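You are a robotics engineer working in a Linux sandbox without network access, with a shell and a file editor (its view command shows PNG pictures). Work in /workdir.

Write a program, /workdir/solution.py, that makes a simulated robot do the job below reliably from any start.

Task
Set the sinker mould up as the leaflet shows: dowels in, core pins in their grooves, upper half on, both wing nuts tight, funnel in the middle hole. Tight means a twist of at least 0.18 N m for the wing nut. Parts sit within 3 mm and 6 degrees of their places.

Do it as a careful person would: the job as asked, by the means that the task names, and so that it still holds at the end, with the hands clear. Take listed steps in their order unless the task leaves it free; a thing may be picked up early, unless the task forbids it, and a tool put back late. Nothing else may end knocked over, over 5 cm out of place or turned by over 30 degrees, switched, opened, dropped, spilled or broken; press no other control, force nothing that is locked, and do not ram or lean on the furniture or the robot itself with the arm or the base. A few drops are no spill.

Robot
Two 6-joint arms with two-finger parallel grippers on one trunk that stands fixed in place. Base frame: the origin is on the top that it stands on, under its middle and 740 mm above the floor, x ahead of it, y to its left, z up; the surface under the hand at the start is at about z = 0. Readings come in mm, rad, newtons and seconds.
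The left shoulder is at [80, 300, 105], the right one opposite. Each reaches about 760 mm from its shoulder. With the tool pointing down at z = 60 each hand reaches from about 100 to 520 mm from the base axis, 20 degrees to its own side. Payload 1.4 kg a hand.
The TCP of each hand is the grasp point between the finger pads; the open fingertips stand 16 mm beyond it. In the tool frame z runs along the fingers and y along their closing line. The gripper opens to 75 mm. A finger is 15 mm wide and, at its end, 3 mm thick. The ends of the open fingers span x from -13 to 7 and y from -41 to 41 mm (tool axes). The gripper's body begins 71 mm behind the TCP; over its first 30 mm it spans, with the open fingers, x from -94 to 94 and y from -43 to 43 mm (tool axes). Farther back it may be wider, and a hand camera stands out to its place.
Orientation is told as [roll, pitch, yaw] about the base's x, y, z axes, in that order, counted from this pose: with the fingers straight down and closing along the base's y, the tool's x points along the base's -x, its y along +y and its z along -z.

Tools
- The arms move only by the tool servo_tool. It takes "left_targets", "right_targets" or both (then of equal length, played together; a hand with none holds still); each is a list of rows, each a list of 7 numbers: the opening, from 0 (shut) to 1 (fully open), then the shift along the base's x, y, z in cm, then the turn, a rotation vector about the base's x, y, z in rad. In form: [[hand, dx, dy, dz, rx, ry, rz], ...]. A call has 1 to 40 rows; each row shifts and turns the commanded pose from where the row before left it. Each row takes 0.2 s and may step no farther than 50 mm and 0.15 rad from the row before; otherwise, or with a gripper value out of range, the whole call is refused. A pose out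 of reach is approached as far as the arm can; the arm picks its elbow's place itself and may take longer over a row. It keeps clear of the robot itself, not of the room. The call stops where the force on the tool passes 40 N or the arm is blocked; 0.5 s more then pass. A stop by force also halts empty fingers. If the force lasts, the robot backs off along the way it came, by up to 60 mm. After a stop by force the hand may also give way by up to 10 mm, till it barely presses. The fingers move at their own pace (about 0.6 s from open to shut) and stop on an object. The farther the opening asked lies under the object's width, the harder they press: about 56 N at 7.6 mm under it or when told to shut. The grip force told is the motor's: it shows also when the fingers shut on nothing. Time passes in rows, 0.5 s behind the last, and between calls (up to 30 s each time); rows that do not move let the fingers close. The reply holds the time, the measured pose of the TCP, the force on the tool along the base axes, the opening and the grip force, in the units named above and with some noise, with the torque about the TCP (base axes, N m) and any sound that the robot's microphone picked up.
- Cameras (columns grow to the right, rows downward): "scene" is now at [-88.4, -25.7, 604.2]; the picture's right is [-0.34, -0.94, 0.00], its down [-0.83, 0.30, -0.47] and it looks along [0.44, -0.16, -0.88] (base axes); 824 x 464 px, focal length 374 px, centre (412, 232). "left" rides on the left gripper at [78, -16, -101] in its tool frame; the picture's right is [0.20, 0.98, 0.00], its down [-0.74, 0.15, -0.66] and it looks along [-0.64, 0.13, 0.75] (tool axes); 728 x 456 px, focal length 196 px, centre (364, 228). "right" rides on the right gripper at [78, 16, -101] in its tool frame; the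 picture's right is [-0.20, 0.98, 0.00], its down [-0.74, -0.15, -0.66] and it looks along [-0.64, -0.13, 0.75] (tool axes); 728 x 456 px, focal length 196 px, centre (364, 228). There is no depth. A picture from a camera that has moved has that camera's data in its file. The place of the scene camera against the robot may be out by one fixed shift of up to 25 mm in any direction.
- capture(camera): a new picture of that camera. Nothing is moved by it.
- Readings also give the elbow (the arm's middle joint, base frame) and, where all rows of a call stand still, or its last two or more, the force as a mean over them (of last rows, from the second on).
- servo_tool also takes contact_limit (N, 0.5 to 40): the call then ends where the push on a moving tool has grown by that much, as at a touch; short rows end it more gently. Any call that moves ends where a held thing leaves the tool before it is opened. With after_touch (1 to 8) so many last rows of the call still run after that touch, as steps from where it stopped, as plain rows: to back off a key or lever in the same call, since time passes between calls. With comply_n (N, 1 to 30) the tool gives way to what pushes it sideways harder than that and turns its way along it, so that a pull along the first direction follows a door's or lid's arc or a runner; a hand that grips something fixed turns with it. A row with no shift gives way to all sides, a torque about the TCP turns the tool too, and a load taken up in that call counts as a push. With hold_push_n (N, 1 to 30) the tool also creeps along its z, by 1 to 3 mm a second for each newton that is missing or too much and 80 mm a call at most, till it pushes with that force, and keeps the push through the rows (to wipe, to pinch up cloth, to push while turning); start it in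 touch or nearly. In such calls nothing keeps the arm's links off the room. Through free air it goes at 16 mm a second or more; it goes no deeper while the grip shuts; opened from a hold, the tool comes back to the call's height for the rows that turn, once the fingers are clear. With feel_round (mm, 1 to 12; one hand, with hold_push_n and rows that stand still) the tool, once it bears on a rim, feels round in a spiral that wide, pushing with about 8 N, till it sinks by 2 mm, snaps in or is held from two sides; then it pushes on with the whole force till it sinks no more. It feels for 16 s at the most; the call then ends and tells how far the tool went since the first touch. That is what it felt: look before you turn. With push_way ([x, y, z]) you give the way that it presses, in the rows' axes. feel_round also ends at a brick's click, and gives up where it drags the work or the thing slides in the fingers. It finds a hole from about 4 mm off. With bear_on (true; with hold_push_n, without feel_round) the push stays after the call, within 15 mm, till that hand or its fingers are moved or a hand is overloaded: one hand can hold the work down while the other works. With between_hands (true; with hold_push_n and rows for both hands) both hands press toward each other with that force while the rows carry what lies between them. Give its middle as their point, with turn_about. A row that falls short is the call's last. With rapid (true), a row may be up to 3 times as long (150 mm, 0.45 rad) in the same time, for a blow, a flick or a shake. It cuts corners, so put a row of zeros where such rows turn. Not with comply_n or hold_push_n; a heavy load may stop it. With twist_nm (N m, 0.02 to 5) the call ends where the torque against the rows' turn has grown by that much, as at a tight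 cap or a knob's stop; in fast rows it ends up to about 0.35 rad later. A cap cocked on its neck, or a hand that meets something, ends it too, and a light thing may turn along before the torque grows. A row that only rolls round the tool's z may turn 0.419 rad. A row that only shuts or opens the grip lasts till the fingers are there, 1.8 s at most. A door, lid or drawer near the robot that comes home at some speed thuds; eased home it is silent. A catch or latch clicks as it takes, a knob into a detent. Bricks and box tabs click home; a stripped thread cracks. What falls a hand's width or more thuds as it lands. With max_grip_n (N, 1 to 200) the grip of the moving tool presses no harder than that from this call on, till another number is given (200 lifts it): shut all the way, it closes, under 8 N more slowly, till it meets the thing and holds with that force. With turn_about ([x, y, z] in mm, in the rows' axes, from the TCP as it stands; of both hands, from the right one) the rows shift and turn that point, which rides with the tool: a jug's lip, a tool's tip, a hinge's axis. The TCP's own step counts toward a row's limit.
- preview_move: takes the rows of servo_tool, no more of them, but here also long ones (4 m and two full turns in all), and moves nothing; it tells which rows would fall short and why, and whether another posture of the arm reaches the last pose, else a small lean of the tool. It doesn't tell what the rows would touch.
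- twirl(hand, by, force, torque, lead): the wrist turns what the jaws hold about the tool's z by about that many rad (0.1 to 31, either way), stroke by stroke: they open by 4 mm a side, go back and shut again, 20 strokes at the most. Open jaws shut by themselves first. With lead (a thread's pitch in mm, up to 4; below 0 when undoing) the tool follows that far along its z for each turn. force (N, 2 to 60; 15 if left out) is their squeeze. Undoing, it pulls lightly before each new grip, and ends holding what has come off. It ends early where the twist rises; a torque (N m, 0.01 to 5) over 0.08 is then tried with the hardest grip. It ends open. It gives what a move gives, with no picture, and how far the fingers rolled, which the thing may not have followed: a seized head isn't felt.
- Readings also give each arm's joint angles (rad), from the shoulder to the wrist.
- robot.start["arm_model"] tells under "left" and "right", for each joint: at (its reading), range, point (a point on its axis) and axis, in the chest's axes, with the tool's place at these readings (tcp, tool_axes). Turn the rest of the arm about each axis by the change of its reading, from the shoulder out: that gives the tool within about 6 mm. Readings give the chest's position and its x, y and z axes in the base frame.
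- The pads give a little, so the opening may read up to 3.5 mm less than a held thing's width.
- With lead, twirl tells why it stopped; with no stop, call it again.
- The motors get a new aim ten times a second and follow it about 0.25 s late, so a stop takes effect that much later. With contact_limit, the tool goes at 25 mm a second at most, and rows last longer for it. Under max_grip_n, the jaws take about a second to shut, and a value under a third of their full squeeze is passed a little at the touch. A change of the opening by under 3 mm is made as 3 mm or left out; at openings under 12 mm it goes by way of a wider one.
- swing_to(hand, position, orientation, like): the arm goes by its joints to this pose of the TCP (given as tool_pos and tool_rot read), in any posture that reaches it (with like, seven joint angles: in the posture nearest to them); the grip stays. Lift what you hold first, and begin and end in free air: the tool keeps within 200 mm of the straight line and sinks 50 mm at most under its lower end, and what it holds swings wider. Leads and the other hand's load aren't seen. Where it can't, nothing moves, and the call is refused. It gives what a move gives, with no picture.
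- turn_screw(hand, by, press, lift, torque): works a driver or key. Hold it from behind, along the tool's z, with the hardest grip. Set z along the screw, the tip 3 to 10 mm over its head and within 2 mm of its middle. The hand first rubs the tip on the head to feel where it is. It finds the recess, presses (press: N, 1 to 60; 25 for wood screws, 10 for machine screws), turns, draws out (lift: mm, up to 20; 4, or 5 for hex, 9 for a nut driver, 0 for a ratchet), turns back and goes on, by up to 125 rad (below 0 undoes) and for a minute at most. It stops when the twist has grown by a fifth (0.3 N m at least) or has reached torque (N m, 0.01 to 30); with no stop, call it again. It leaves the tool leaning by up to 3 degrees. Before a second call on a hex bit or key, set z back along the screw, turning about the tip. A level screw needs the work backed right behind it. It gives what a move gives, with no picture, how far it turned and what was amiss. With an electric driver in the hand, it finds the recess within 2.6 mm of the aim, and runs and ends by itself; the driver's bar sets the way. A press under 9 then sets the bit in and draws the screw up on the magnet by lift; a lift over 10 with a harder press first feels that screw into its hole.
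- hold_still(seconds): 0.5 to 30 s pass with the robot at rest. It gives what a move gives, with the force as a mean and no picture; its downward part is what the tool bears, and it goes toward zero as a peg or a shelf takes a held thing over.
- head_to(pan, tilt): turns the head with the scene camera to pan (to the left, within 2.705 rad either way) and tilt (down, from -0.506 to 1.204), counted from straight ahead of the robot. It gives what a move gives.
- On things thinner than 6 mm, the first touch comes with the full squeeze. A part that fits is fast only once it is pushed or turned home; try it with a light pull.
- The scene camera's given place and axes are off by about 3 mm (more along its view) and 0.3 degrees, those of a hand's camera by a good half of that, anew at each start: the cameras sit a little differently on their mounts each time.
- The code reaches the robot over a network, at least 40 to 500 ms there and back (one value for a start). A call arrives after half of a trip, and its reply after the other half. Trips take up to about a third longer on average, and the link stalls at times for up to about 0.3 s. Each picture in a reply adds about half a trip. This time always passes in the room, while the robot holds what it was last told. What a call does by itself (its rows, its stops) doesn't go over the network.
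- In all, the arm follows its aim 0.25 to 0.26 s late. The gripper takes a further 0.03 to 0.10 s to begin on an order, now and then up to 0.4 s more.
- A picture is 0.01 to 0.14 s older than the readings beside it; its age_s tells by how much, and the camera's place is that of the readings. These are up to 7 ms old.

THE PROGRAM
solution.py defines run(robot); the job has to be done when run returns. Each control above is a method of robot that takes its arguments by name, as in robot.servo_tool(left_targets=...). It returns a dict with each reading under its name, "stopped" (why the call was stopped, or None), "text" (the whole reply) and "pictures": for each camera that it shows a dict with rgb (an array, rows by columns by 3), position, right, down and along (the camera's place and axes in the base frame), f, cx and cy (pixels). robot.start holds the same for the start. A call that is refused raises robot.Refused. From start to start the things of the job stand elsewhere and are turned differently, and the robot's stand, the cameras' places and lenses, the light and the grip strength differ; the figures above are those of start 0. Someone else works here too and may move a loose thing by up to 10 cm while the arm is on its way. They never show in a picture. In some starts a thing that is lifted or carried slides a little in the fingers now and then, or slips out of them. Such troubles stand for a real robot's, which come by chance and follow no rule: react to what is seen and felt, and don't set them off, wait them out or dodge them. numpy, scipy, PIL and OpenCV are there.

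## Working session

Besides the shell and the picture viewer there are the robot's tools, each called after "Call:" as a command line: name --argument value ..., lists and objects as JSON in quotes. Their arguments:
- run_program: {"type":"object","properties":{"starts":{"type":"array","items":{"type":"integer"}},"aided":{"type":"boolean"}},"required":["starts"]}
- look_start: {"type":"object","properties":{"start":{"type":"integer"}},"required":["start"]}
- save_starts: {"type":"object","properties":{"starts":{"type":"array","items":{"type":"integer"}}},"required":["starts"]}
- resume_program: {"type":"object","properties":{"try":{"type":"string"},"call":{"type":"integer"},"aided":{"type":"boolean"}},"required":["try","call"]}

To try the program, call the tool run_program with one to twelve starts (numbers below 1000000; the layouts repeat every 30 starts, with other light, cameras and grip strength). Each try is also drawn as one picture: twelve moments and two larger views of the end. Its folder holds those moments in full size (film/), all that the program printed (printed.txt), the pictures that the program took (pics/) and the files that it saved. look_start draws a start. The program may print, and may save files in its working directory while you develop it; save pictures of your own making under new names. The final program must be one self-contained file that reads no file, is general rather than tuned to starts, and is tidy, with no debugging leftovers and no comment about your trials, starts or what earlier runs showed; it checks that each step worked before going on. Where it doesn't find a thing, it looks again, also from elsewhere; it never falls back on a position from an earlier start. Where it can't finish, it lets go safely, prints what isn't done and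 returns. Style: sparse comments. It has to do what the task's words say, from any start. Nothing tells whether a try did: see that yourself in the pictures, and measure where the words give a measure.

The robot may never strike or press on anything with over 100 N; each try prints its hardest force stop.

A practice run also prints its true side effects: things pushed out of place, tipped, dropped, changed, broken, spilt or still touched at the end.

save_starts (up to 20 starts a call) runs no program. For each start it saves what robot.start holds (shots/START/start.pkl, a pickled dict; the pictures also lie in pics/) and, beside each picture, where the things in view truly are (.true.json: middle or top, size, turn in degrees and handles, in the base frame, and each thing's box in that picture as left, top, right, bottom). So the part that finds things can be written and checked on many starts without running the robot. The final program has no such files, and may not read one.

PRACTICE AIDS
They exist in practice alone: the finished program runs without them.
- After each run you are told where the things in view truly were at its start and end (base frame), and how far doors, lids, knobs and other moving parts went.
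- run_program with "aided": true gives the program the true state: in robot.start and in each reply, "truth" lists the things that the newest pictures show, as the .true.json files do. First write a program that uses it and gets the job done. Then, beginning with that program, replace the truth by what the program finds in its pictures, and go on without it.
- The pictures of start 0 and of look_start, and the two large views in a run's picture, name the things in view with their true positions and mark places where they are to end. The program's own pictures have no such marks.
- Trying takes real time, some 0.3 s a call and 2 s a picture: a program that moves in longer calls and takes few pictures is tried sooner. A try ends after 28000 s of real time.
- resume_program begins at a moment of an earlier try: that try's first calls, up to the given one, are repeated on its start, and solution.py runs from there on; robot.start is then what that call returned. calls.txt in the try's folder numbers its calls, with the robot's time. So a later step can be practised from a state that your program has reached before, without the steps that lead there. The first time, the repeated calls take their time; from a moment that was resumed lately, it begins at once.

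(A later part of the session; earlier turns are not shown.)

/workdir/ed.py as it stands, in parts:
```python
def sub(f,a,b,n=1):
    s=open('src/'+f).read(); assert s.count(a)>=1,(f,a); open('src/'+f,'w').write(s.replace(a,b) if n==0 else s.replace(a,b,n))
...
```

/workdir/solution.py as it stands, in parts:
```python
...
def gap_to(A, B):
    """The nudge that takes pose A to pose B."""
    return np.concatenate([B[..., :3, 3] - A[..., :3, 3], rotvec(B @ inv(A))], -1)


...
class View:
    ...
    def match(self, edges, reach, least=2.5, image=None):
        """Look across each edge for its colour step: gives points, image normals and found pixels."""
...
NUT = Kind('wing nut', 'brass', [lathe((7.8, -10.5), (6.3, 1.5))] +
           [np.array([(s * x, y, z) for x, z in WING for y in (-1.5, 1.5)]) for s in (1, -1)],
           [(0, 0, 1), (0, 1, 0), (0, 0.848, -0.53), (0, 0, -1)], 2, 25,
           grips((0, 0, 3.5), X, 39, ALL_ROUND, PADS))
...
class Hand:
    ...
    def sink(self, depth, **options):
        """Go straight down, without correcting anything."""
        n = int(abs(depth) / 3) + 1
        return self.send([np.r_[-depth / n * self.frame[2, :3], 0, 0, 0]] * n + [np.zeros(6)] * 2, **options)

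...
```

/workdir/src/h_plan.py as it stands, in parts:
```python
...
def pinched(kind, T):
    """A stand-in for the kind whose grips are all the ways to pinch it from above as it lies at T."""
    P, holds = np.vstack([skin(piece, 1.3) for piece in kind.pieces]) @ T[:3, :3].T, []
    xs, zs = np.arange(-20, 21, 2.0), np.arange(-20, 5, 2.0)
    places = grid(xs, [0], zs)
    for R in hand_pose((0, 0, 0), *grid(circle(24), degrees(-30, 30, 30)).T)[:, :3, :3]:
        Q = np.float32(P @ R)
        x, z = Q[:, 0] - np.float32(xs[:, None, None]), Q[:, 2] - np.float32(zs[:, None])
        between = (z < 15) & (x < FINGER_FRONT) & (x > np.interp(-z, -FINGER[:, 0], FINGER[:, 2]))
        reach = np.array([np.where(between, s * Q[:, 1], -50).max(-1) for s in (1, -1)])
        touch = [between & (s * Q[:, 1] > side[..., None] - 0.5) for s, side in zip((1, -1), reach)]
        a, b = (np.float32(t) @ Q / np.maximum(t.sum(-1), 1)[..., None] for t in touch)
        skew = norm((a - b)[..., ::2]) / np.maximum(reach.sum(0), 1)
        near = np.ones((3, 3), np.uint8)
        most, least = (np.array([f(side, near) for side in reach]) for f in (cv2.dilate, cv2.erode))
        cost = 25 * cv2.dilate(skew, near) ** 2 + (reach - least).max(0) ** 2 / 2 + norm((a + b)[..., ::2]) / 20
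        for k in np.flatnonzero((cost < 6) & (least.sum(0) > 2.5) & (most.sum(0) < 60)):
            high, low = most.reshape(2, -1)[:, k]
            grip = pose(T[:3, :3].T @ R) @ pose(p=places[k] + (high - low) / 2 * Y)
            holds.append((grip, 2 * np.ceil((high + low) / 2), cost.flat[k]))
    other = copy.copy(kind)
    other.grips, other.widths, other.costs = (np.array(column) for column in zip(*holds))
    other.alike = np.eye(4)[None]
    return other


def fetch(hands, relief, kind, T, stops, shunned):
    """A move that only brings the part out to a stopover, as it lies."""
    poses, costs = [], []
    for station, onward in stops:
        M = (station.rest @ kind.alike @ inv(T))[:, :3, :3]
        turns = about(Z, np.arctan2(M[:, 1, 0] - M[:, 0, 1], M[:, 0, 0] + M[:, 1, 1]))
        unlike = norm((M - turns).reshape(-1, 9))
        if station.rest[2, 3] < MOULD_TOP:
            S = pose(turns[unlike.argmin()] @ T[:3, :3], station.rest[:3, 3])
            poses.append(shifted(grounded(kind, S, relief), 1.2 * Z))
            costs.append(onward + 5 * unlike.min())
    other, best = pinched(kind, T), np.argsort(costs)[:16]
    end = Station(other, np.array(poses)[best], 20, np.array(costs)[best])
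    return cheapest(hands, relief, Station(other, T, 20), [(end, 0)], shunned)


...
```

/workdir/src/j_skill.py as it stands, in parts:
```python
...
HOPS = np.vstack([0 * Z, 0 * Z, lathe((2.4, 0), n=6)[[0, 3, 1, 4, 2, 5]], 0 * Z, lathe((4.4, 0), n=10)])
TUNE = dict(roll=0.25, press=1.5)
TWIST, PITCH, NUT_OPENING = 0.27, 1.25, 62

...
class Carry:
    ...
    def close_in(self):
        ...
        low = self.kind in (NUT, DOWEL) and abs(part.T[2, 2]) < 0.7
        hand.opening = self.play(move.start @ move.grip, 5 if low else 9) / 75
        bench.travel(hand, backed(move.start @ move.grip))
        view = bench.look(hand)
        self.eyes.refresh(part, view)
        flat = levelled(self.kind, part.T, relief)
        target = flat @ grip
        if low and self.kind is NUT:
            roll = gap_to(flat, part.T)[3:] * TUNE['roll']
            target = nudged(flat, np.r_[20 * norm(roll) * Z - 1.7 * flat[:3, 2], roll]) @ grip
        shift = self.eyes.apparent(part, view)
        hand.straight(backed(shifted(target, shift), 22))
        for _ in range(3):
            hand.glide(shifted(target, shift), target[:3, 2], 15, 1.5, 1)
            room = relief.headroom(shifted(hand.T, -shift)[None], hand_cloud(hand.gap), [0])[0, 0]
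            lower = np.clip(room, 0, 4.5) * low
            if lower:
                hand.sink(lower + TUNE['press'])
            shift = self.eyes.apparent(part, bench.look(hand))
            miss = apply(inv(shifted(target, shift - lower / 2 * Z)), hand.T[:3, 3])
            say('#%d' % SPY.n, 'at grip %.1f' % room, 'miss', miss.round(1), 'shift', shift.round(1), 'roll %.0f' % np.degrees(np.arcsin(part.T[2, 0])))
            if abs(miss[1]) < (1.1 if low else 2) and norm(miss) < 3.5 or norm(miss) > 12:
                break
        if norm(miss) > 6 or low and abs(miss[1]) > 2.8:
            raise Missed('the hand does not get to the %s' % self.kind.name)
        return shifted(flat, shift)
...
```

```bash
cd /workdir; cat src/d_parts.py src/e_find.py
```

```text
# ---------------------------------------------------------------- the loose parts; each has its axis along z

def lathe(*profile, n=20):
    return np.array([(r * np.cos(t), r * np.sin(t), z) for r, z in profile for t in circle(n)])


def skin(piece, step):
    """Points about a step apart on a convex piece."""
    faces = ConvexHull(piece).equations
    P = grid(*(np.linspace(a, b, int((b - a) / step) + 2) for a, b in zip(piece.min(0), piece.max(0))))
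    height = P @ faces[:, :3].T + faces[:, 3]
    face, height = faces[height.argmax(1), :3], height.max(1)
    return (P - height[:, None] * face)[abs(height) < 0.45 * step]


def resting(pieces, up):
    """The pose in which a part lies on z = 0 with this direction of its own upward."""
    R = about(Y, np.pi) if up[2] < -0.99 else swing(unit(up), Z)
    return pose(R, (0, 0, -(np.vstack(pieces) @ R.T)[:, 2].min()))


def degrees(first, last, step):
    return np.radians(np.arange(first, last + step / 2, step))


def grips(anchor, closing, width, leans, pads, cost=0.0):
    """Tool poses in a part's frame, with a point (x, z) of the pad at the anchor, leaning about the closing line."""
    return [(pose(swing(Y, closing) @ about(Y, lean) @ DOWN, anchor) @ pose(p=(-x, 0, -z)), width, cost + extra)
            for lean in leans for x, z, extra in pads]


class Kind:
    """Convex pieces, resting poses, symmetries and grips of one sort of part."""

    def __init__(self, name, colour, pieces, ups, spins, force, holds, ends=1):
        self.name, self.colour, self.pieces, self.force = name, colour, pieces, force
        self.mistaken = ('grey', 'dark', 'blue') if colour in ('grey', 'dark') else (colour,)
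        self.points = np.vstack(pieces)
        self.radius, self.mark = norm(self.points).max(), -27.5 * Z * (colour == 'blue')
        self.cloud = np.vstack([skin(piece, 4 + self.radius / 10) for piece in pieces])
        self.rests = [resting(pieces, vec(*up)) for up in ups]
        self.round, self.sure = spins > 2, 0.45 if name == 'dowel' else 0.55
        self.alike = np.array([pose(about(X, a) @ about(Z, b)) for a in circle(ends) for b in circle(spins)])
        self.grips, self.widths, self.costs = (np.array(column) for column in zip(*holds))


PADS = [(0, 7, 0.0), (0, 9.5, 0.3), (1.5, 10, 0.5), (-1.5, 10, 0.5), (2, 11.5, 1.2), (-2, 11.5, 1.2)]
ALL_ROUND = degrees(-180, 172.5, 7.5)
WING = vec((6.5, -9), (13, -6.5), (19.5, 1.5), (19.5, 4), (17.5, 9.5), (14.5, 10.5), (10, 8.5), (6.5, 1.5))

DOWEL = Kind('dowel', 'grey', [lathe((5, -14), (6, -13), (6, 13), (5, 14))], [(0, 0, 1), (1, 0, 0)], 24, 60,
             grips((0, 0, 6.5), Y, 12, degrees(-90, 90, 7.5), PADS) +
             grips((0, 0, 9), Y, 12, degrees(-90, 90, 7.5), PADS, 0.4), ends=2)
FUNNEL = Kind('funnel', 'dark', [lathe((6.8, -19), (7.9, -11)), lathe((10.2, -11), (18.3, 7.5), (18.8, 19), n=32)],
              [(0, 0, 1), (0.906, 0, 0.423), (0, 0, -1)], 24, 25,
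              grips((0, 0, 13), Y, 37.5, ALL_ROUND, PADS[:1]) + grips((0, 0, 10.5), Y, 37.5, ALL_ROUND, PADS[1:4], 1))
NUT = Kind('wing nut', 'brass', [lathe((7.8, -10.5), (6.3, 1.5))] +
           [np.array([(s * x, y, z) for x, z in WING for y in (-1.5, 1.5)]) for s in (1, -1)],
           [(0, 0, 1), (0, 1, 0), (0, 0.848, -0.53), (0, 0, -1)], 2, 25,
           grips((0, 0, 3.5), X, 39, ALL_ROUND, PADS))
PIN = Kind('core pin', 'blue', [lathe((6, -41.5), (7, -40.5), (7, -13.5)), lathe((6, -13.5), (6, -7.5)),
                                lathe((2.5, -7.5), (2.5, 41.5), n=12)], [(0.998, 0, -0.06)], 36, 60,
           [grip for z, cost in ((-23, 0), (-20.5, 0.3)) for grip in grips(
               (0, 0, z), Y, 14, np.r_[degrees(-130, -50, 10), degrees(50, 130, 10)], [(0, 9, 0), (0, 11, 0.3)], cost)])
UPPER = Kind('upper half', 'grey', [grid((-28, 28), (-99, 99), (-9, 9))], [(0, 0, 1)], 2, 200,
             grips((0, 0, 4), X, 56, degrees(-30, 30, 7.5), [(0, 11, 0)]))


SEATS = {DOWEL: [pose(p=(x, y, MOULD_TOP + 2)) for x, y in DOWEL_HOLES],
         PIN: [pose(about(Y, np.pi / 2), (-81.3, y, MOULD_TOP)) for y in GROOVES],
         UPPER: [UPPER_SEAT],
         NUT: [pose(p=(x, y, UPPER_TOP + 10.5)) for x, y in STUDS],
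         FUNNEL: [pose(p=(MOULD_X, 0, UPPER_TOP + 8))]}
STORED = {PIN: [pose(about(Y, np.pi / 2), (x, y, 28)) for x, y in PIN_RESTS], UPPER: [UPPER_REST]}


def homes(kind):
    """The poses in which the fixtures can hold a part of this kind."""
    heights = {DOWEL: (0, 5, 10), NUT: (0, 3.5, 7, 12)}.get(kind, [0])
    return STORED.get(kind, []) + [shifted(seat, z * Z) @ pose(about(Z, yaw)) for seat in SEATS[kind] for z in heights
                                   for yaw in (degrees(0, 165, 15) if kind is NUT else [0])]


class Part:
    def __init__(self, kind, T):
        self.kind, self.T, self.views = kind, T, []
        self.handled = self.tight = self.done = False
        self.refusals = 0

    @property
    def place(self):
        return self.T[:3, 3]

    @property
    def mark(self):
        return apply(self.T, self.kind.mark)


# ---------------------------------------------------------------- what the hands must keep clear of

def hand_cloud(gap):
    """Points on the hand's surface, in the tool frame."""
    points = []
    for z in (14, 9, 4, -2, -8, -14, -20, -27, -34, -41, -48, -56):
        thick, back = (np.interp(-z, -FINGER[:, 0], FINGER[:, k]) for k in (1, 2))
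        for x in np.linspace(7, back, int((7 - back) / (4 if z > 0 else 8)) + 2):
            outer = gap / 2 + 1.2 + thick * np.interp(x, (back, 0), (0.6, 1))
            points += [(x, s * y, z) for s in (1, -1) for y in (gap / 2, outer)]
    body = grid(np.linspace(-94, 12, 9), np.linspace(-56, 56, 9), [-62])
    rails = np.vstack([grid([-94], np.linspace(-56, 56, 9), (-76, -90, -105)), grid((-44, 12), (-57, 57), (-80, -105))])
    camera = grid((20, 35, 50, 65, 80, 95), (-29, -15, 0, 15, 29), (-97, -120))
    wrist = lathe((42, -130), (45, -165), (80, -185), (80, -215), n=12) - 44 * X
    return np.vstack([points, body, rails, camera, wrist])


class Relief:
    """The height of everything on the table, also widened by several radii."""

    RADII, REACH = (0, 2, 4, 7, 11, 16), np.array([420, 560])

    def __init__(self, solids, leaflet):
        height = np.zeros(2 * self.REACH, np.float32)
        for P in sorted(solids, key=lambda P: P[:, 2].max()):
            hull = cv2.convexHull(np.round((P[:, :2] + self.REACH)[:, ::-1] * 4).astype(np.int32))
            cv2.fillConvexPoly(height, hull, float(max(P[:, 2].max(), 0)), shift=2)
        if leaflet is not None:
            L = np.float32(inv(leaflet) @ pose(p=(*-self.REACH, 0)))
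            x, y = np.indices(height.shape, np.float32, sparse=True)
            deep, across = (x * row[0] + row[3] + y * row[1] for row in L[:2])
            sheet = np.where((deep > -3) & (abs(across) < 215), np.minimum(deep * 1.45 + 10, 270), 0)
            height = np.maximum(height, sheet.astype(np.float32))
        self.maps = np.repeat(height[None], len(self.RADII), 0)
        for k in range(self.RADII[-1]):
            height = cv2.dilate(height, cv2.getStructuringElement((cv2.MORPH_CROSS, cv2.MORPH_RECT)[k % 2], (3, 3)))
            if k + 1 in self.RADII:
                self.maps[self.RADII.index(k + 1)] = height

    def cell(self, P):
        i, j = (np.clip(P[..., k] + self.REACH[k] + 0.5, 0, 2 * self.REACH[k] - 1).astype(np.int32) for k in (0, 1))
        return i * self.maps[0].shape[1] + j

    def height(self, P, radius=0):
        return self.maps[self.RADII.index(radius)].take(self.cell(P))

    def headroom(self, T, cloud, radii):
        """For each radius, the cloud's least height over what lies that near; more is asked far from the TCP."""
        out, far = np.zeros((len(radii), len(T))), norm(cloud) > 60
        layers = [self.RADII.index(r) + far * (0 < r < 7) * (self.RADII.index(7) - self.RADII.index(r)) for r in radii]
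        cloud, slack = np.float32(cloud), np.float32(0.05 * np.maximum(norm(cloud) - 45, 0))
        for k in range(0, len(T), 300):
            P = np.float32(T[k:k + 300, :3, :3]) @ cloud.T + np.float32(T[k:k + 300, :3, 3:])
            cell, z = self.cell(np.moveaxis(P, 1, 2)), P[:, 2] - slack
            out[:, k:k + 300] = [np.min(z - self.maps.take(cell + layer * self.maps[0].size), -1) for layer in layers]
        return out


def corners(solid):
    T, half = solid
    return apply(T, grid((-1, 1), (-1, 1), (-1, 1)) * half)


# ---------------------------------------------------------------- seeing the loose parts

def ramp(x, zero, one):
    return np.clip((x - zero) / (one - zero), 0, 1)


def likeness(view, kind):
    """How much each pixel has the kind's colour, from 0 to 1."""
    if kind not in view.maps:
        r, g, b = np.moveaxis(view.rgb + 6, -1, 0)
        warm, level = np.log(r / b), (r + g + b) / 3
        on_metal = np.zeros_like(view.hidden)
        view.fill(on_metal, grid((MOULD_X - 26, MOULD_X + 26), (-97, 97), (MOULD_TOP, UPPER_TOP)))
        if kind is NUT:
            like = ramp(np.log(g / b) + 0.3 * on_metal, 0.5, 0.8)
            like = np.maximum(like, ramp(g, 190, 215) * cv2.dilate(like, np.ones((5, 5), np.uint8)))
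        elif kind is PIN:
            like = ramp((b - g) / np.maximum(cv2.dilate(b - g, np.ones((7, 7), np.uint8)), 45), 0.2, 0.8)
        elif kind is FUNNEL:
            like = np.maximum(ramp(warm, 0.5, 0.2) * ramp(level + 28 * on_metal, 125, 95), ramp(r, 60, 40))
        else:
            like = ramp(warm, 0.48, 0.16) * ramp(level, 35, 55)
            like = ramp(like, np.minimum(cv2.blur(like, (55, 55)), 0.4), 1)
        view.maps[kind] = like.astype(np.float32)
    return view.maps[kind]


def coloured(kind, T):
    """The pieces of a part that show its colour. A dowel's lower sides only mirror what is round it."""
    if kind is DOWEL:
        if abs(T[2, 2]) > 0.7:
            return [apply(T, lathe((5.3, 14 * np.sign(T[2, 2]))))]
        return [apply(T, lathe((4.5, -13.7), (4.5, 13.7))) + 2 * Z]
    if kind is FUNNEL and UPPER_TOP < T[2, 3] < UPPER_TOP + 12:
        return [np.maximum(apply(T, kind.pieces[1]), (-np.inf, -np.inf, UPPER_TOP))]
    return [apply(T, piece) for piece in kind.pieces[:1 if kind is PIN else None]]


def outline(view, pieces):
    """The edges of the silhouette of convex pieces."""
    rows, hulls = [], []
    for P in pieces:
        uv = view.project(P)
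        corner = cv2.convexHull(uv.astype(np.float32), returnPoints=False)[:, 0]
        a, b = P[corner], P[np.roll(corner, -1)]
        ends = np.cumsum(norm(b - a))
        s = np.arange(0.5, ends[-1], max(1.3, ends[-1] / 120))
        k = np.searchsorted(ends, s)
        tangent = unit(b - a)[k]
        point = b[k] - (ends[k] - s)[:, None] * tangent
        outward = unit(np.cross(tangent, point - view.T[:3, 3]))
        outward *= np.sign(np.sum(outward * (point - P.mean(0)), 1))[:, None]
        rows.append(np.c_[point, tangent, outward, np.zeros((len(s), 6))])
        hulls.append((uv[corner], unit(uv[np.roll(corner, -1)] - uv[corner])[:, ::-1] * (1, -1)))
    for i, own in enumerate(rows):
        uv = view.project(own[:, :3] + 0.8 * own[:, 6:9])
        covered = [np.all(np.sum((uv[:, None] - a) * n, -1) < 0, 1) for j, (a, n) in enumerate(hulls) if j != i]
        rows[i] = own[~np.any(covered, 0)] if covered else own
    return Edges(np.vstack(rows))


def masked(view, kind, solids, centre=None):
    """A copy of the view that leaves out what has the kind's colour too, or stands in front of the centre."""
    out = copy.copy(view)
    out.hidden = np.zeros_like(view.hidden)
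    probes = None if centre is None else centre + kind.radius * 0.5 * vec(X, -X, Y, -Y, 0 * Z)
    for points, colour, solid in solids:
        if colour in kind.mistaken or (solid and probes is not None and blocked(view.T[:3, 3], probes, [solid]).any()):
            view.fill(out.hidden, points)
        elif colour == 'bright' and kind is FUNNEL:
            view.fill(out.hidden, points, 0)
    out.hidden = cv2.dilate(out.hidden, np.ones((4, 4), np.uint8)) | view.hidden
    return out


def overlap(view, kind, pieces):
    """Pixel counts (right colour in the silhouette, seen in it, stray round it, unseen) and where the colour pulls."""
    uvs = [view.project(P) for P in pieces]
    pad = int(5 * view.f / max(apply(inv(view.T), pieces[0][0])[2], 40)) + 2
    low = np.clip(np.vstack(uvs).min(0) - pad, 0, view.size).astype(int)
    high = np.clip(np.vstack(uvs).max(0) + pad + 1, 0, view.size).astype(int)
    if np.any(high <= low):
        return np.zeros(4), np.zeros(2)
    window = np.s_[low[1]:high[1], low[0]:high[0]]
    tells = view.hidden[window] == 0
    inside = np.zeros(tells.shape, np.uint8)
    for uv in uvs:
        cv2.fillConvexPoly(inside, cv2.convexHull(np.round((uv - low) * 16).astype(np.int32)), 1, shift=4)
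    near = cv2.dilate(inside, np.ones((2 * pad + 1, 2 * pad + 1), np.uint8))
    whole = inside.sum()
    like, inside = likeness(view, kind)[window] * near * tells, (inside * tells).astype(np.float32)
    hit, a, b = np.sum(like * inside), cv2.moments(inside), cv2.moments(like)
    pull = vec(b['m10'], b['m01']) / max(b['m00'], 1) - vec(a['m10'], a['m01']) / max(a['m00'], 1)
    return vec(hit, a['m00'], b['m00'] - hit, whole - a['m00']), pull * (min(a['m00'], b['m00']) > 4)


def markings(kind, T):
    """Edges on a part that has to be told from the mould, whose colour it shares; else None."""
    if kind is UPPER:
        return upper_edges().moved(T)
    if kind is DOWEL and abs(T[2, 2]) > 0.9 and T[2, 3] > MOULD_TOP - 3:
        return ellipse((0, 0, 14 * np.sign(T[2, 2])), 4.4, 4.4, BRIGHT, 32).moved(T)
    return None


def matches(view, kind, T, reach):
    """The part's edges that should show in the view, and those found there."""
    edges = markings(kind, T)
    if edges is not None:
        view, middle = view.whole, edges.point.mean(0)
        edges = view.visible(edges)
        if kind is UPPER:
            return edges, view.match(edges, reach)
        face = np.median(sample(view.rgb, view.project(middle + lathe((1.2, 0), (2.5, 0), n=8))), axis=0)
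        unlike = cv2.transform(cv2.absdiff(view.rgb, (*map(float, face), 0)), np.full((1, 3), 1 / 3))
        return edges, view.match(edges, reach, 0.2, 1 / (1 + (unlike / 10) ** 2))
    edges = outline(view, coloured(kind, T))
    if kind is FUNNEL:
        edges.rows[:, 9:12] = DULL
        if unit(apply(inv(T), view.T[:3, 3]) - 19 * Z)[2] > 0.3:
            edges += ellipse((0, 0, 19), 16.3, 16.3, DARK, 90).moved(T)
        edges = view.whole.visible(edges)
        return edges, view.whole.match(edges, reach, 4)
    edges = view.visible(edges)
    return edges, view.match(edges, reach, 0.2, likeness(view, kind))


def edge_share(views, kind, T):
    fitting = seen = 0
    for view in views:
        edges, found = matches(view, kind, T, 1.5)
        fitting, seen = fitting + np.sum(abs(view.misfit(*found, T[:3, 3])[0]) < 1), seen + len(edges.rows)
    return fitting / (seen + 5)


def coverage(views, kind, T):
    """How well the silhouette of a part at T covers the patches of its colour, from 0 to 1."""
    patches = [(kind, coloured(kind, T))] + [(NUT, [apply(T, PIN.pieces[1])])] * (kind is PIN)
    hit, area, stray, unseen = np.sum([overlap(view, *patch)[0] for view in views for patch in patches], 0)
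    return hit / (area + stray + 0.15 * unseen + 8)


def agreement(views, kind, T):
    """How well a part at T explains the views, from 0 to 1."""
    if markings(kind, T) is not None:
        return edge_share(views, kind, T)
    if kind is FUNNEL:
        return (coverage(views, kind, T) + edge_share(views, kind, T)) / 2
    return coverage(views, kind, T)


def centred(views, kind, T, rise):
    """T shifted so that the silhouettes sit on the coloured patches; rise is how free its height is."""
    pieces, rows, wanted = coloured(kind, T), [np.diag([0.05, 0.05, 1 / rise])], [np.zeros(3)]
    for view in views:
        pull = overlap(view, kind, pieces)[1]
        if pull.any():
            middle = pieces[0].mean(0)
            rows.append((view.project(middle + np.eye(3)) - view.project(middle)).T)
            wanted.append(pull)
    return shifted(T, np.linalg.lstsq(np.vstack(rows), np.concatenate(wanted), rcond=None)[0])


def fit(views, kind, T, sigma, axes=np.eye(3), reaches=(4, 2.5, 1.5)):
    """Refine a pose by edges. sigma says how far it may go in shift and turn, along the given axes."""
    start, both = T, np.kron(np.eye(2), axes)
    info = both @ np.diag(np.array(sigma, float) ** -2) @ both.T
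    for reach in reaches:
        found = [matches(view, kind, T, reach)[1] for view in views]
        anchor = inv(T)
        for scale in (2.0, 1.2, 0.8):
            parts = [view.misfit(apply(T @ anchor, P), n, uv, T[:3, 3]) for view, (P, n, uv) in zip(views, found)]
            r, J = (np.concatenate(column) for column in zip(*parts))
            T = nudged(T, robust_step(r, J, max(scale * reach, 1.8), info, gap_to(start, T), 1.5)[0])
    return T


RESTING, ROLLING = (20, 20, 0.15, 0.003, 0.003, 1), (20, 20, 0.15, 0.2, 0.003, 1)
FREE, NEAR, THREADED = (20, 20, 10, 1, 1, 1), (4, 4, 3, 0.05, 0.05, 0.2), (0.3, 0.3, 2, 0.01, 0.01, 0.15)


def grounded(kind, T, relief):
    """T raised or lowered till the part touches what is under it."""
    P = apply(T, kind.points * (0.9, 0.9, 1))
    return shifted(T, Z * np.max(relief.height(P) - apply(T, kind.points)[:, 2]))


def locate(views, kind, spot, relief, likely=(), again=2):
    """The best pose for a part whose colour shows near the spot, and its agreement with the views."""
    levels = np.unique(relief.height(spot + lathe((0, 0), (min(0.6 * kind.radius, 14), 0), n=8)).round())
    tries = [(shifted(pose(about(Z, yaw)) @ rest, level * Z), RESTING) for level in levels[:3]
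             for rest in kind.rests for yaw in circle(1 if kind.round and abs(rest[2, 2]) > 0.99 else 18)]
    if kind is NUT:
        tries += [(pose(about(Z, a) @ about(X, b) @ about(Z, c), (levels[0] + 10) * Z), FREE)
                  for a, b, c in grid(circle(12), degrees(30, 150, 30), degrees(-30, 30, 30))]
    ranked = []
    for T, sigma in tries:
        T = centred(views, kind, shifted(T, (spot - apply(T, kind.mark)) * (1, 1, 0)), sigma[2] / 10)
        ranked.append(((coverage if kind is FUNNEL else agreement)(views, kind, T) + 0.05 * (sigma is RESTING), T, sigma))
    results = [(0, None)]
    for _, T, sigma in sorted(ranked, key=lambda row: -row[0])[:6]:
        T = centred(views, kind, T, sigma[2] / 10)
        if kind is NUT and sigma is RESTING and abs(T[2, 2]) < 0.1:
            T = fit(views, kind, T, ROLLING, np.c_[T[:3, 2], np.cross(Z, T[:3, 2]), Z])
        else:
            T = fit(views, kind, T, sigma)
        loose = [(fit(views, kind, T, FREE, reaches=(3, 2, 1.5)), 0.03 if kind is NUT else 0.06)]
        for T, doubt in [(T, 0.02 * (sigma is FREE))] + loose * (kind is not DOWEL and len(views) > 1):
            doubt += 0.03 * max(abs(grounded(kind, T, relief)[2, 3] - T[2, 3]) - 2, 0)
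            results.append((agreement(views, kind, T) - doubt, T))
    held = [T for T in homes(kind) if norm((apply(T, kind.mark) - spot)[:2]) < 14 + 80 * (kind is UPPER)]
    for T in sorted(held, key=lambda T: -agreement(views, kind, T))[:3]:
        T = fit(views, kind, T, THREADED if kind is NUT else NEAR)
        results.append((agreement(views, kind, T) + 0.05, T))
    for T in likely:
        T = fit(views, kind, T, NEAR)
        results.append((agreement(views, kind, T) - 0.05, T))
    score, T = max(results, key=lambda row: row[0])
    if again and score > 0.15 and norm((apply(T, kind.mark) - spot)[:2]) > 7:
        results.append(locate(views, kind, apply(T, kind.mark), relief, (), again - 1))
    return max(results, key=lambda row: row[0])


def hot_spots(views, kind, relief, cells, count=6):
    """Places where several views show a patch of the kind's colour and size."""
    sizes = {DOWEL: ((28, 5), (8, 7)), NUT: ((9, 10),), FUNNEL: ((18, 15), (32, 15)), PIN: ((8, 8),), UPPER: ((18, 30),)}
    ground, best = relief.height(cells), np.zeros(len(cells))
    for height, radius in sizes[kind]:
        P, total, weight = cells + np.outer(ground + height, Z), 0, 0
        for view in views:
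            like, scale = likeness(view, kind) * (view.hidden == 0), view.f / norm(P - view.T[:3, 3])
            uv, size = view.project(P).reshape(-1, 100, 2), radius * np.percentile(scale, 97)
            inner, outer = (sample(cv2.GaussianBlur(like, (0, 0), k * size), uv).ravel() for k in (0.5, 2))
            w = view.shows(P) * scale ** 2
            total, weight = total + w * (inner - outer), weight + w
        best = np.maximum(best, total / (weight + 0.2))
    spots = []
    while len(spots) < count and best.max() > 0.12:
        spots.append(cells[best.argmax()])
        best[norm(cells - spots[-1]) < kind.radius] = 0
    return spots
```

```bash
cd /workdir; cat t_sl.py; python3 t_sl.py 025 027 030 2>&1 | tail -40; grep -c "" runs/0{25,27,30}_*/printed.txt; grep -h -E "slipped|left the tool" runs/0{1,2,3}[0-9]_*/printed.txt | sed 's/#[0-9]* //; s/row [0-9]*//' | sort | uniq -c
```

```text
import glob,re,sys,numpy as np,collections
C=collections.Counter(); N=collections.Counter()
for f in sorted(sum((glob.glob(f'runs/{r}*/notes.txt') for r in sys.argv[1:]),[])):
    for b in open(f).read().split('PLAN ')[1:]:
        k=re.match(r'([a-z ]+|TEST)',b)[1].strip(); b=b.split('examine')[0]; N[k]+=1
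        if 'left the tool' in b and 'lifted' in b:
            C[k]+=1
            if k not in('wing nut','TEST'): print(f,k,re.search(r'#\d+ servo_tool STOP.{30}',b)[0])
        E=[(m[1],m[2],np.array(m[3].split(),float)) for m in re.finditer(r'#(\d+) (lifted|brought|hover|laid|in) .*?err \[(.*?)\]',b)]
        if E and k not in('wing nut','TEST'):
            e=max(E,key=lambda e:np.linalg.norm(e[2]))
            if 2.8<np.linalg.norm(e[2])<40: print(f[5:-10],k,[(x[1][:2],x[2].round().astype(int).tolist()) for x in E[:4]], b.count('AGAIN'))
        if b.count('AGAIN')>1: print('   hops',f[5:-10],k,b.count('AGAIN'))
print(C,N)
025_start28 funnel [('li', [3, 3, -1]), ('br', [-2, 2, 4]), ('ho', [-1, 1, 3]), ('ho', [-2, 1, 3])] 6
   hops 025_start28 funnel 6
   hops 025_start3 funnel 3
027_start18 core pin [('li', [0, 0, -7]), ('br', [0, 0, -7]), ('la', [0, 0, -7])] 0
027_start18 core pin [('li', [0, 0, -3]), ('br', [1, 0, -4]), ('la', [0, 0, -3])] 0
030_start36 upper half [('li', [1, 0, 0]), ('br', [0, 0, 6]), ('ho', [0, 0, 7]), ('in', [0, 0, 6])] 0
030_start40 upper half [('li', [1, 0, 1]), ('br', [0, 1, 8]), ('ho', [0, 1, 7]), ('in', [1, 1, 7])] 0
Counter({'wing nut': 5}) Counter({'wing nut': 129, 'core pin': 83, 'dowel': 46, 'funnel': 21, 'upper half': 20})
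runs/025_start0/printed.txt:1
runs/025_start15/printed.txt:5
runs/025_start22/printed.txt:4
runs/025_start28/printed.txt:3
runs/025_start3/printed.txt:1
runs/025_start4/printed.txt:1
runs/025_start7/printed.txt:4
runs/025_start9/printed.txt:3
runs/027_start13/printed.txt:2
runs/027_start17/printed.txt:4
runs/027_start18/printed.txt:1
runs/027_start2/printed.txt:2
runs/027_start20/printed.txt:2
runs/027_start21/printed.txt:11
runs/027_start4/printed.txt:1
runs/030_start35/printed.txt:1
runs/030_start36/printed.txt:1
runs/030_start38/printed.txt:3
runs/030_start40/printed.txt:3
runs/030_start41/printed.txt:1
runs/030_start51/printed.txt:1
runs/030_start61/printed.txt:6
      2    servo_tool STOP stopped in  (right hand): the held thing left the tool; the commanded pose is now the measured one []
      1 Cannot go on: the funnel slipped out of the fingers.
      5 Setback: the funnel slipped out of the fingers.
      1 Setback: the left hand was stopped: stopped in  (left hand): the held thing left the tool; the commanded pose is now the measured one.
      7 Setback: the right hand was stopped: stopped in  (right hand): the held thing left the tool; the commanded pose is now the measured one.
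      7 Setback: the wing nut slipped out of the fingers.
```

```bash
cd /workdir; for r in runs/0{25,27,30}_*; do echo "$r: $(grep -c . $r/calls.txt) calls; $(grep -E 'Setback' $r/printed.txt | sed 's/Setback: //; s/the //g' | cut -c1-70 | tr '\n' ';')"; done
```

```text
runs/025_start0: 846 calls; 
runs/025_start15: 821 calls; #475 fingers closed to 0 mm on wing nut.;#490 fingers closed to 0 mm on wing nut.;#505 fingers closed to 0 mm on wing nut.;#523 no free way for right hand.;
runs/025_start22: 824 calls; #53 dowel is not where it was.;#566 wing nut is not where it was.;#591 wing nut was not where it had been.;
runs/025_start28: 929 calls; #322 fingers closed to 24 mm on wing nut.;#381 wing nut slipped out of fingers.;
runs/025_start3: 857 calls; 
runs/025_start4: 60 calls; #53 dowel is not where it was.;
runs/025_start7: 829 calls; #305 fingers closed to 0 mm on wing nut.;#379 fingers closed to 19 mm on wing nut.;#612 wing nut slipped out of fingers.;
runs/025_start9: 805 calls; #318 wing nut is not where it was.;#336 wing nut slipped out of fingers.;
runs/027_start13: 814 calls; #578 hand does not get to wing nut.;
runs/027_start17: 962 calls; #609 wing nut slipped out of fingers.;#633 hand does not get to wing nut.;#681 wing nut slipped out of fingers.;
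runs/027_start18: 787 calls; 
runs/027_start2: 843 calls; #728 fingers closed to 3 mm on wing nut.;
runs/027_start20: 902 calls; #440 wing nut was not where it had been.;
runs/027_start21: 123 calls; #119 no grip reaches dowel.;#119 no grip reaches dowel.;#119 no grip reaches dowel.;#119 no grip reaches dowel.;#119 no grip reaches dowel.;#119 no grip reaches dowel.;#119 no grip reaches dowel.;#119 no grip reaches dowel.;#119 no grip reaches dowel.;
runs/027_start4: 724 calls; 
runs/030_start35: 813 calls; 
runs/030_start36: 749 calls; 
runs/030_start38: 827 calls; #576 fingers closed to 5 mm on wing nut.;#597 wing nut was not where it had been.;
runs/030_start40: 720 calls; #299 fingers closed to 26 mm on wing nut.;#316 fingers closed to 14 mm on wing nut.;
runs/030_start41: 750 calls; 
runs/030_start51: 874 calls; 
runs/030_start61: 874 calls; #80 dowel is not where it was.;#587 right hand was stopped: stopped in row 6 (right hand): held thing;#608 wing nut was not where it had been.;#626 right hand was stopped: stopped in row 18 (right hand): held thin;#641 fingers closed to 0 mm on wing nut.;
```

```bash
cd /workdir; rm -rf src_ctx7; cp -r src src_ctx7; cat ed.py; python3 - <<'EOF'
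from ed import *
sub('j_skill.py',"TUNE = dict(roll=0.25, press=1.5)\n","")
sub('j_skill.py',"gap_to(flat, part.T)[3:] * TUNE['roll']","0.6 * gap_to(flat, part.T)[3:]")
sub('j_skill.py',"hand.sink(lower + TUNE['press'])","hand.sink(lower + (4 if self.kind is NUT else 1.5))")
sub('h_plan.py',"    other = copy.copy(kind)\n","    if not holds:\n        return None\n    other = copy.copy(kind)\n")
sub('h_plan.py',"np.argsort(costs)[:16]\n","np.argsort(costs)[:16]\n    if other is None or not poses:\n        return None\n")
EOF
cat > final.py <<'EOF'
import glob,re,sys
src=''.join(open(f).read() for f in sorted(glob.glob('/workdir/src/[a-y]_*.py')))
drop=re.compile(r'^\s*(note\(|state\(|say\(|mark\(self\)|if readings: say\(|view\.fit = |view\.jump = |before = hand\.T$)')
out='\n'.join(l for l in src.split('\n') if not drop.match(l))
open(sys.argv[1] if len(sys.argv)>1 else '/workdir/solution.py','w').write(out)
compile(out,'solution.py','exec')
EOF
python3 final.py /tmp/final.py; python3 -m pyflakes /tmp/final.py; wc /tmp/final.py; ./mk.sh dev_common.py
```

```text
def sub(f,a,b,n=1):
    s=open('src/'+f).read(); assert s.count(a)>=1,(f,a); open('src/'+f,'w').write(s.replace(a,b) if n==0 else s.replace(a,b,n))
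def between(f,a,b,new):
    s=open('src/'+f).read(); i=s.index(a); j=s.index(b,i) if b else len(s); open('src/'+f,'w').write(s[:i]+new+s[j:])
 2045 12930 98857 /tmp/final.py
python3.13: No module named pyflakes
```

Call:
run_program --starts '[72,74,79,86,81,87,89]' --aided true

```text
start 72: the program ran to its end; ended at 1578 s after 820 calls; force stops 0; side effects: none; picture: runs/034_start72/film.png
truly, at the start (base frame, mm): core pin middle [217.0, 210.0, 28.0], turned -90.0 degrees; core pin middle [217.0, 160.0, 28.0], turned -90.0 degrees; core pin middle [332.0, 210.0, 28.0], turned -90.0 degrees; core pin middle [332.0, 160.0, 28.0], turned -90.0 degrees; steel dowel middle [317.0, -272.0, 14.0], turned 36.0 degrees; steel dowel middle [366.0, -281.0, 6.0], turned 180.0 degrees; upper mould half middle [355.0, 0.0, 30.0], turned -90.0 degrees; pouring funnel middle [437.0, 40.0, 33.0], turned -85.0 degrees; wing nut middle [437.0, -240.0, 22.0], turned -1.0 degrees; wing nut middle [438.0, -85.0, 22.0], turned 25.0 degrees; casting board middle [290.0, 0.0, 14.0], turned -90.0 degrees; mould leaflet middle [570.0, 0.0, 133.0], turned -90.0 degrees; sinker mould middle [216.0, 0.0, 49.0], turned -90.0 degrees
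truly, at the end (base frame, mm): core pin middle [208.0, 16.0, 52.0], turned -89.0 degrees; core pin middle [209.0, -50.0, 52.0], turned -90.0 degrees; core pin middle [207.0, 49.0, 52.0], turned -90.0 degrees; core pin middle [207.0, -17.0, 52.0], turned -90.0 degrees; steel dowel middle [246.0, -68.0, 54.0], turned -28.0 degrees; steel dowel middle [214.0, 68.0, 54.0], turned -50.0 degrees; upper mould half middle [229.0, -1.0, 61.0], turned -90.0 degrees; pouring funnel middle [229.0, -1.0, 78.0], turned -116.0 degrees; wing nut middle [230.0, 85.0, 81.0], turned 112.0 degrees; wing nut middle [230.0, -85.0, 81.0], turned -146.0 degrees
#116 Setback: the dowel is not where it was.
#820 The mould is set up.

start 74: the program ran to its end; ended at 1361 s after 813 calls; force stops 0; side effects: none; picture: runs/034_start74/film.png
truly, at the start (base frame, mm): core pin middle [267.0, 210.0, 28.0], turned -90.0 degrees; core pin middle [267.0, 160.0, 28.0], turned -90.0 degrees; core pin middle [382.0, 210.0, 28.0], turned -90.0 degrees; core pin middle [382.0, 160.0, 28.0], turned -90.0 degrees; steel dowel middle [429.0, -292.0, 14.0], turned 120.0 degrees; steel dowel middle [364.0, -213.0, 28.0], turned 123.0 degrees; upper mould half middle [405.0, 0.0, 30.0], turned -90.0 degrees; pouring funnel middle [355.0, -302.0, 19.0], turned 64.0 degrees; wing nut middle [465.0, 43.0, 22.0], turned 53.0 degrees; wing nut middle [251.0, -260.0, 22.0], turned 91.0 degrees; casting board middle [340.0, 0.0, 14.0], turned -90.0 degrees; sinker mould middle [266.0, 0.0, 49.0], turned -90.0 degrees; mould leaflet middle [613.0, 24.0, 133.0], turned -91.0 degrees
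truly, at the end (base frame, mm): core pin middle [258.0, 17.0, 52.0], turned -90.0 degrees; core pin middle [259.0, -49.0, 52.0], turned -90.0 degrees; core pin middle [257.0, 49.0, 52.0], turned -90.0 degrees; core pin middle [259.0, -16.0, 52.0], turned -90.0 degrees; steel dowel middle [264.0, 68.0, 54.0], turned 132.0 degrees; upper mould half middle [280.0, 0.0, 61.0], turned -91.0 degrees; pouring funnel middle [280.0, 0.0, 78.0], turned -15.0 degrees; wing nut middle [280.0, 85.0, 81.0], turned 115.0 degrees; wing nut middle [280.0, -85.0, 81.0], turned 27.0 degrees
#813 The mould is set up.

start 79: the program ran to its end; ended at 1428 s after 871 calls; force stops 0; side effects: none; picture: runs/034_start79/film.png
truly, at the start (base frame, mm): core pin middle [267.0, 210.0, 28.0], turned -90.0 degrees; core pin middle [267.0, 160.0, 28.0], turned -90.0 degrees; core pin middle [382.0, 210.0, 28.0], turned -90.0 degrees; core pin middle [382.0, 160.0, 28.0], turned -90.0 degrees; steel dowel middle [164.0, -214.0, 14.0], turned -46.0 degrees; steel dowel middle [308.0, -148.0, 28.0], turned -16.0 degrees; upper mould half middle [405.0, 0.0, 30.0], turned -90.0 degrees; pouring funnel middle [359.0, -176.0, 33.0], turned 12.0 degrees; wing nut middle [404.0, -281.0, 9.0], turned -136.0 degrees; wing nut middle [475.0, -233.0, 22.0], turned -28.0 degrees; mould leaflet middle [629.0, 68.0, 133.0], turned -90.0 degrees; casting board middle [340.0, 0.0, 14.0], turned -90.0 degrees; sinker mould middle [266.0, 0.0, 49.0], turned -90.0 degrees
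truly, at the end (base frame, mm): core pin middle [259.0, 17.0, 52.0], turned -89.0 degrees; core pin middle [258.0, -49.0, 52.0], turned -90.0 degrees; core pin middle [258.0, 50.0, 52.0], turned -90.0 degrees; core pin middle [258.0, -16.0, 52.0], turned -90.0 degrees; steel dowel middle [264.0, 68.0, 54.0], turned 137.0 degrees; upper mould half middle [280.0, 1.0, 61.0], turned -90.0 degrees; pouring funnel middle [280.0, 1.0, 78.0], turned -13.0 degrees; wing nut middle [280.0, -85.0, 81.0], turned -154.0 degrees; wing nut middle [280.0, 85.0, 81.0], turned -59.0 degrees
#596 Setback: the hand does not get to the wing nut.
#871 The mould is set up.

start 86: the program ran to its end; ended at 1497 s after 828 calls; force stops 0; side effects: none; picture: runs/034_start86/film.png
truly, at the start (base frame, mm): core pin middle [267.0, 310.0, 28.0], turned -90.0 degrees; core pin middle [267.0, 260.0, 28.0], turned -90.0 degrees; core pin middle [382.0, 310.0, 28.0], turned -90.0 degrees; core pin middle [382.0, 260.0, 28.0], turned -90.0 degrees; steel dowel middle [413.0, -148.0, 28.0], turned -156.0 degrees; steel dowel middle [464.0, -144.0, 28.0], turned -3.0 degrees; upper mould half middle [405.0, 100.0, 30.0], turned -90.0 degrees; pouring funnel middle [201.0, -81.0, 33.0], turned -74.0 degrees; wing nut middle [193.0, -145.0, 22.0], turned 20.0 degrees; wing nut middle [358.0, -204.0, 8.0], turned 90.0 degrees; casting board middle [340.0, 100.0, 14.0], turned -90.0 degrees; sinker mould middle [266.0, 100.0, 49.0], turned -90.0 degrees; mould leaflet middle [618.0, 57.0, 133.0], turned -93.0 degrees
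truly, at the end (base frame, mm): core pin middle [259.0, 117.0, 52.0], turned -90.0 degrees; core pin middle [257.0, 51.0, 52.0], turned -89.0 degrees; core pin middle [259.0, 150.0, 52.0], turned -89.0 degrees; core pin middle [259.0, 84.0, 52.0], turned -90.0 degrees; steel dowel middle [264.0, 168.0, 54.0], turned -60.0 degrees; upper mould half middle [280.0, 101.0, 61.0], turned -90.0 degrees; pouring funnel middle [280.0, 101.0, 78.0], turned -38.0 degrees; wing nut middle [280.0, 15.0, 81.0], turned -79.0 degrees; wing nut middle [280.0, 185.0, 81.0], turned -48.0 degrees; sinker mould middle [266.0, 100.0, 49.0], turned -90.0 degrees
#344 Setback: the right hand was stopped: stopped in row 4 (right hand): the held thing left the tool; the commanded pose is now the measured one.
#391 Setback: the hand does not get to the wing nut.
#828 The mould is set up.

start 81: the program ran to its end; ended at 1322 s after 783 calls; force stops 0; side effects: none; picture: runs/034_start81/film.png
truly, at the start (base frame, mm): core pin middle [267.0, 110.0, 28.0], turned -90.0 degrees; core pin middle [267.0, 60.0, 28.0], turned -90.0 degrees; core pin middle [382.0, 110.0, 28.0], turned -90.0 degrees; core pin middle [382.0, 60.0, 28.0], turned -90.0 degrees; steel dowel middle [179.0, 41.0, 14.0], turned -125.0 degrees; steel dowel middle [209.0, -335.0, 28.0], turned 99.0 degrees; upper mould half middle [405.0, -100.0, 30.0], turned -90.0 degrees; pouring funnel middle [486.0, -226.0, 33.0], turned -108.0 degrees; wing nut middle [512.0, -79.0, 8.0], turned -128.0 degrees; wing nut middle [298.0, -411.0, 8.0], turned -17.0 degrees; casting board middle [340.0, -100.0, 14.0], turned -90.0 degrees; sinker mould middle [266.0, -100.0, 49.0], turned -90.0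 degrees; mould leaflet middle [628.0, -163.0, 133.0], turned -91.0 degrees
truly, at the end (base frame, mm): core pin middle [259.0, -84.0, 52.0], turned -89.0 degrees; core pin middle [257.0, -149.0, 52.0], turned -91.0 degrees; core pin middle [258.0, -51.0, 52.0], turned -90.0 degrees; core pin middle [259.0, -116.0, 52.0], turned -90.0 degrees; steel dowel middle [296.0, -168.0, 54.0], turned 101.0 degrees; upper mould half middle [280.0, -101.0, 61.0], turned -90.0 degrees; pouring funnel middle [280.0, -101.0, 78.0], turned 75.0 degrees; wing nut middle [280.0, -15.0, 81.0], turned 33.0 degrees; wing nut middle [280.0, -185.0, 81.0], turned -171.0 degrees
#783 The mould is set up.

start 87: the program ran to its end; ended at 1198 s after 792 calls; force stops 0; side effects: none; picture: runs/034_start87/film.png
truly, at the start (base frame, mm): core pin middle [267.0, 210.0, 28.0], turned -90.0 degrees; core pin middle [267.0, 160.0, 28.0], turned -90.0 degrees; core pin middle [382.0, 210.0, 28.0], turned -90.0 degrees; core pin middle [382.0, 160.0, 28.0], turned -90.0 degrees; steel dowel middle [194.0, -218.0, 28.0], turned -32.0 degrees; steel dowel middle [156.0, -117.0, 14.0], turned 76.0 degrees; upper mould half middle [405.0, 0.0, 30.0], turned -90.0 degrees; pouring funnel middle [469.0, -208.0, 33.0], turned -5.0 degrees; wing nut middle [383.0, -280.0, 8.0], turned -24.0 degrees; wing nut middle [482.0, -75.0, 22.0], turned -119.0 degrees; casting board middle [340.0, 0.0, 14.0], turned -90.0 degrees; sinker mould middle [266.0, 0.0, 49.0], turned -90.0 degrees; mould leaflet middle [616.0, -4.0, 133.0], turned -90.0 degrees
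truly, at the end (base frame, mm): core pin middle [258.0, 17.0, 52.0], turned -90.0 degrees; core pin middle [258.0, -49.0, 52.0], turned -90.0 degrees; core pin middle [258.0, 50.0, 52.0], turned -90.0 degrees; core pin middle [257.0, -17.0, 52.0], turned -90.0 degrees; steel dowel middle [264.0, 68.0, 54.0], turned -104.0 degrees; upper mould half middle [279.0, -1.0, 61.0], turned -90.0 degrees; pouring funnel middle [279.0, 0.0, 78.0], turned 19.0 degrees; wing nut middle [280.0, 85.0, 81.0], turned -57.0 degrees; wing nut middle [280.0, -85.0, 81.0], turned 24.0 degrees
#792 The mould is set up.

start 89: the program ran to its end; ended at 1322 s after 748 calls; force stops 0; side effects: none; picture: runs/034_start89/film.png
truly, at the start (base frame, mm): core pin middle [267.0, 210.0, 28.0], turned -90.0 degrees; core pin middle [267.0, 160.0, 28.0], turned -90.0 degrees; core pin middle [382.0, 210.0, 28.0], turned -90.0 degrees; core pin middle [382.0, 160.0, 28.0], turned -90.0 degrees; steel dowel middle [482.0, 31.0, 28.0], turned 82.0 degrees; steel dowel middle [462.0, -159.0, 28.0], turned 100.0 degrees; upper mould half middle [405.0, 0.0, 30.0], turned -90.0 degrees; pouring funnel middle [349.0, -187.0, 33.0], turned 16.0 degrees; wing nut middle [333.0, -294.0, 8.0], turned 54.0 degrees; wing nut middle [450.0, -255.0, 22.0], turned 135.0 degrees; casting board middle [340.0, 0.0, 14.0], turned -90.0 degrees; sinker mould middle [266.0, 0.0, 49.0], turned -90.0 degrees; mould leaflet middle [613.0, 11.0, 133.0], turned -92.0 degrees
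truly, at the end (base frame, mm): core pin middle [259.0, 16.0, 52.0], turned -90.0 degrees; core pin middle [257.0, -49.0, 52.0], turned -90.0 degrees; core pin middle [259.0, 49.0, 52.0], turned -90.0 degrees; core pin middle [259.0, -17.0, 52.0], turned -90.0 degrees; steel dowel middle [264.0, 68.0, 54.0], turned 93.0 degrees; upper mould half middle [279.0, -1.0, 61.0], turned -90.0 degrees; pouring funnel middle [280.0, 0.0, 78.0], turned 47.0 degrees; wing nut middle [280.0, -85.0, 81.0], turned -162.0 degrees; wing nut middle [280.0, 85.0, 81.0], turned 116.0 degrees
#748 The mould is set up.
```

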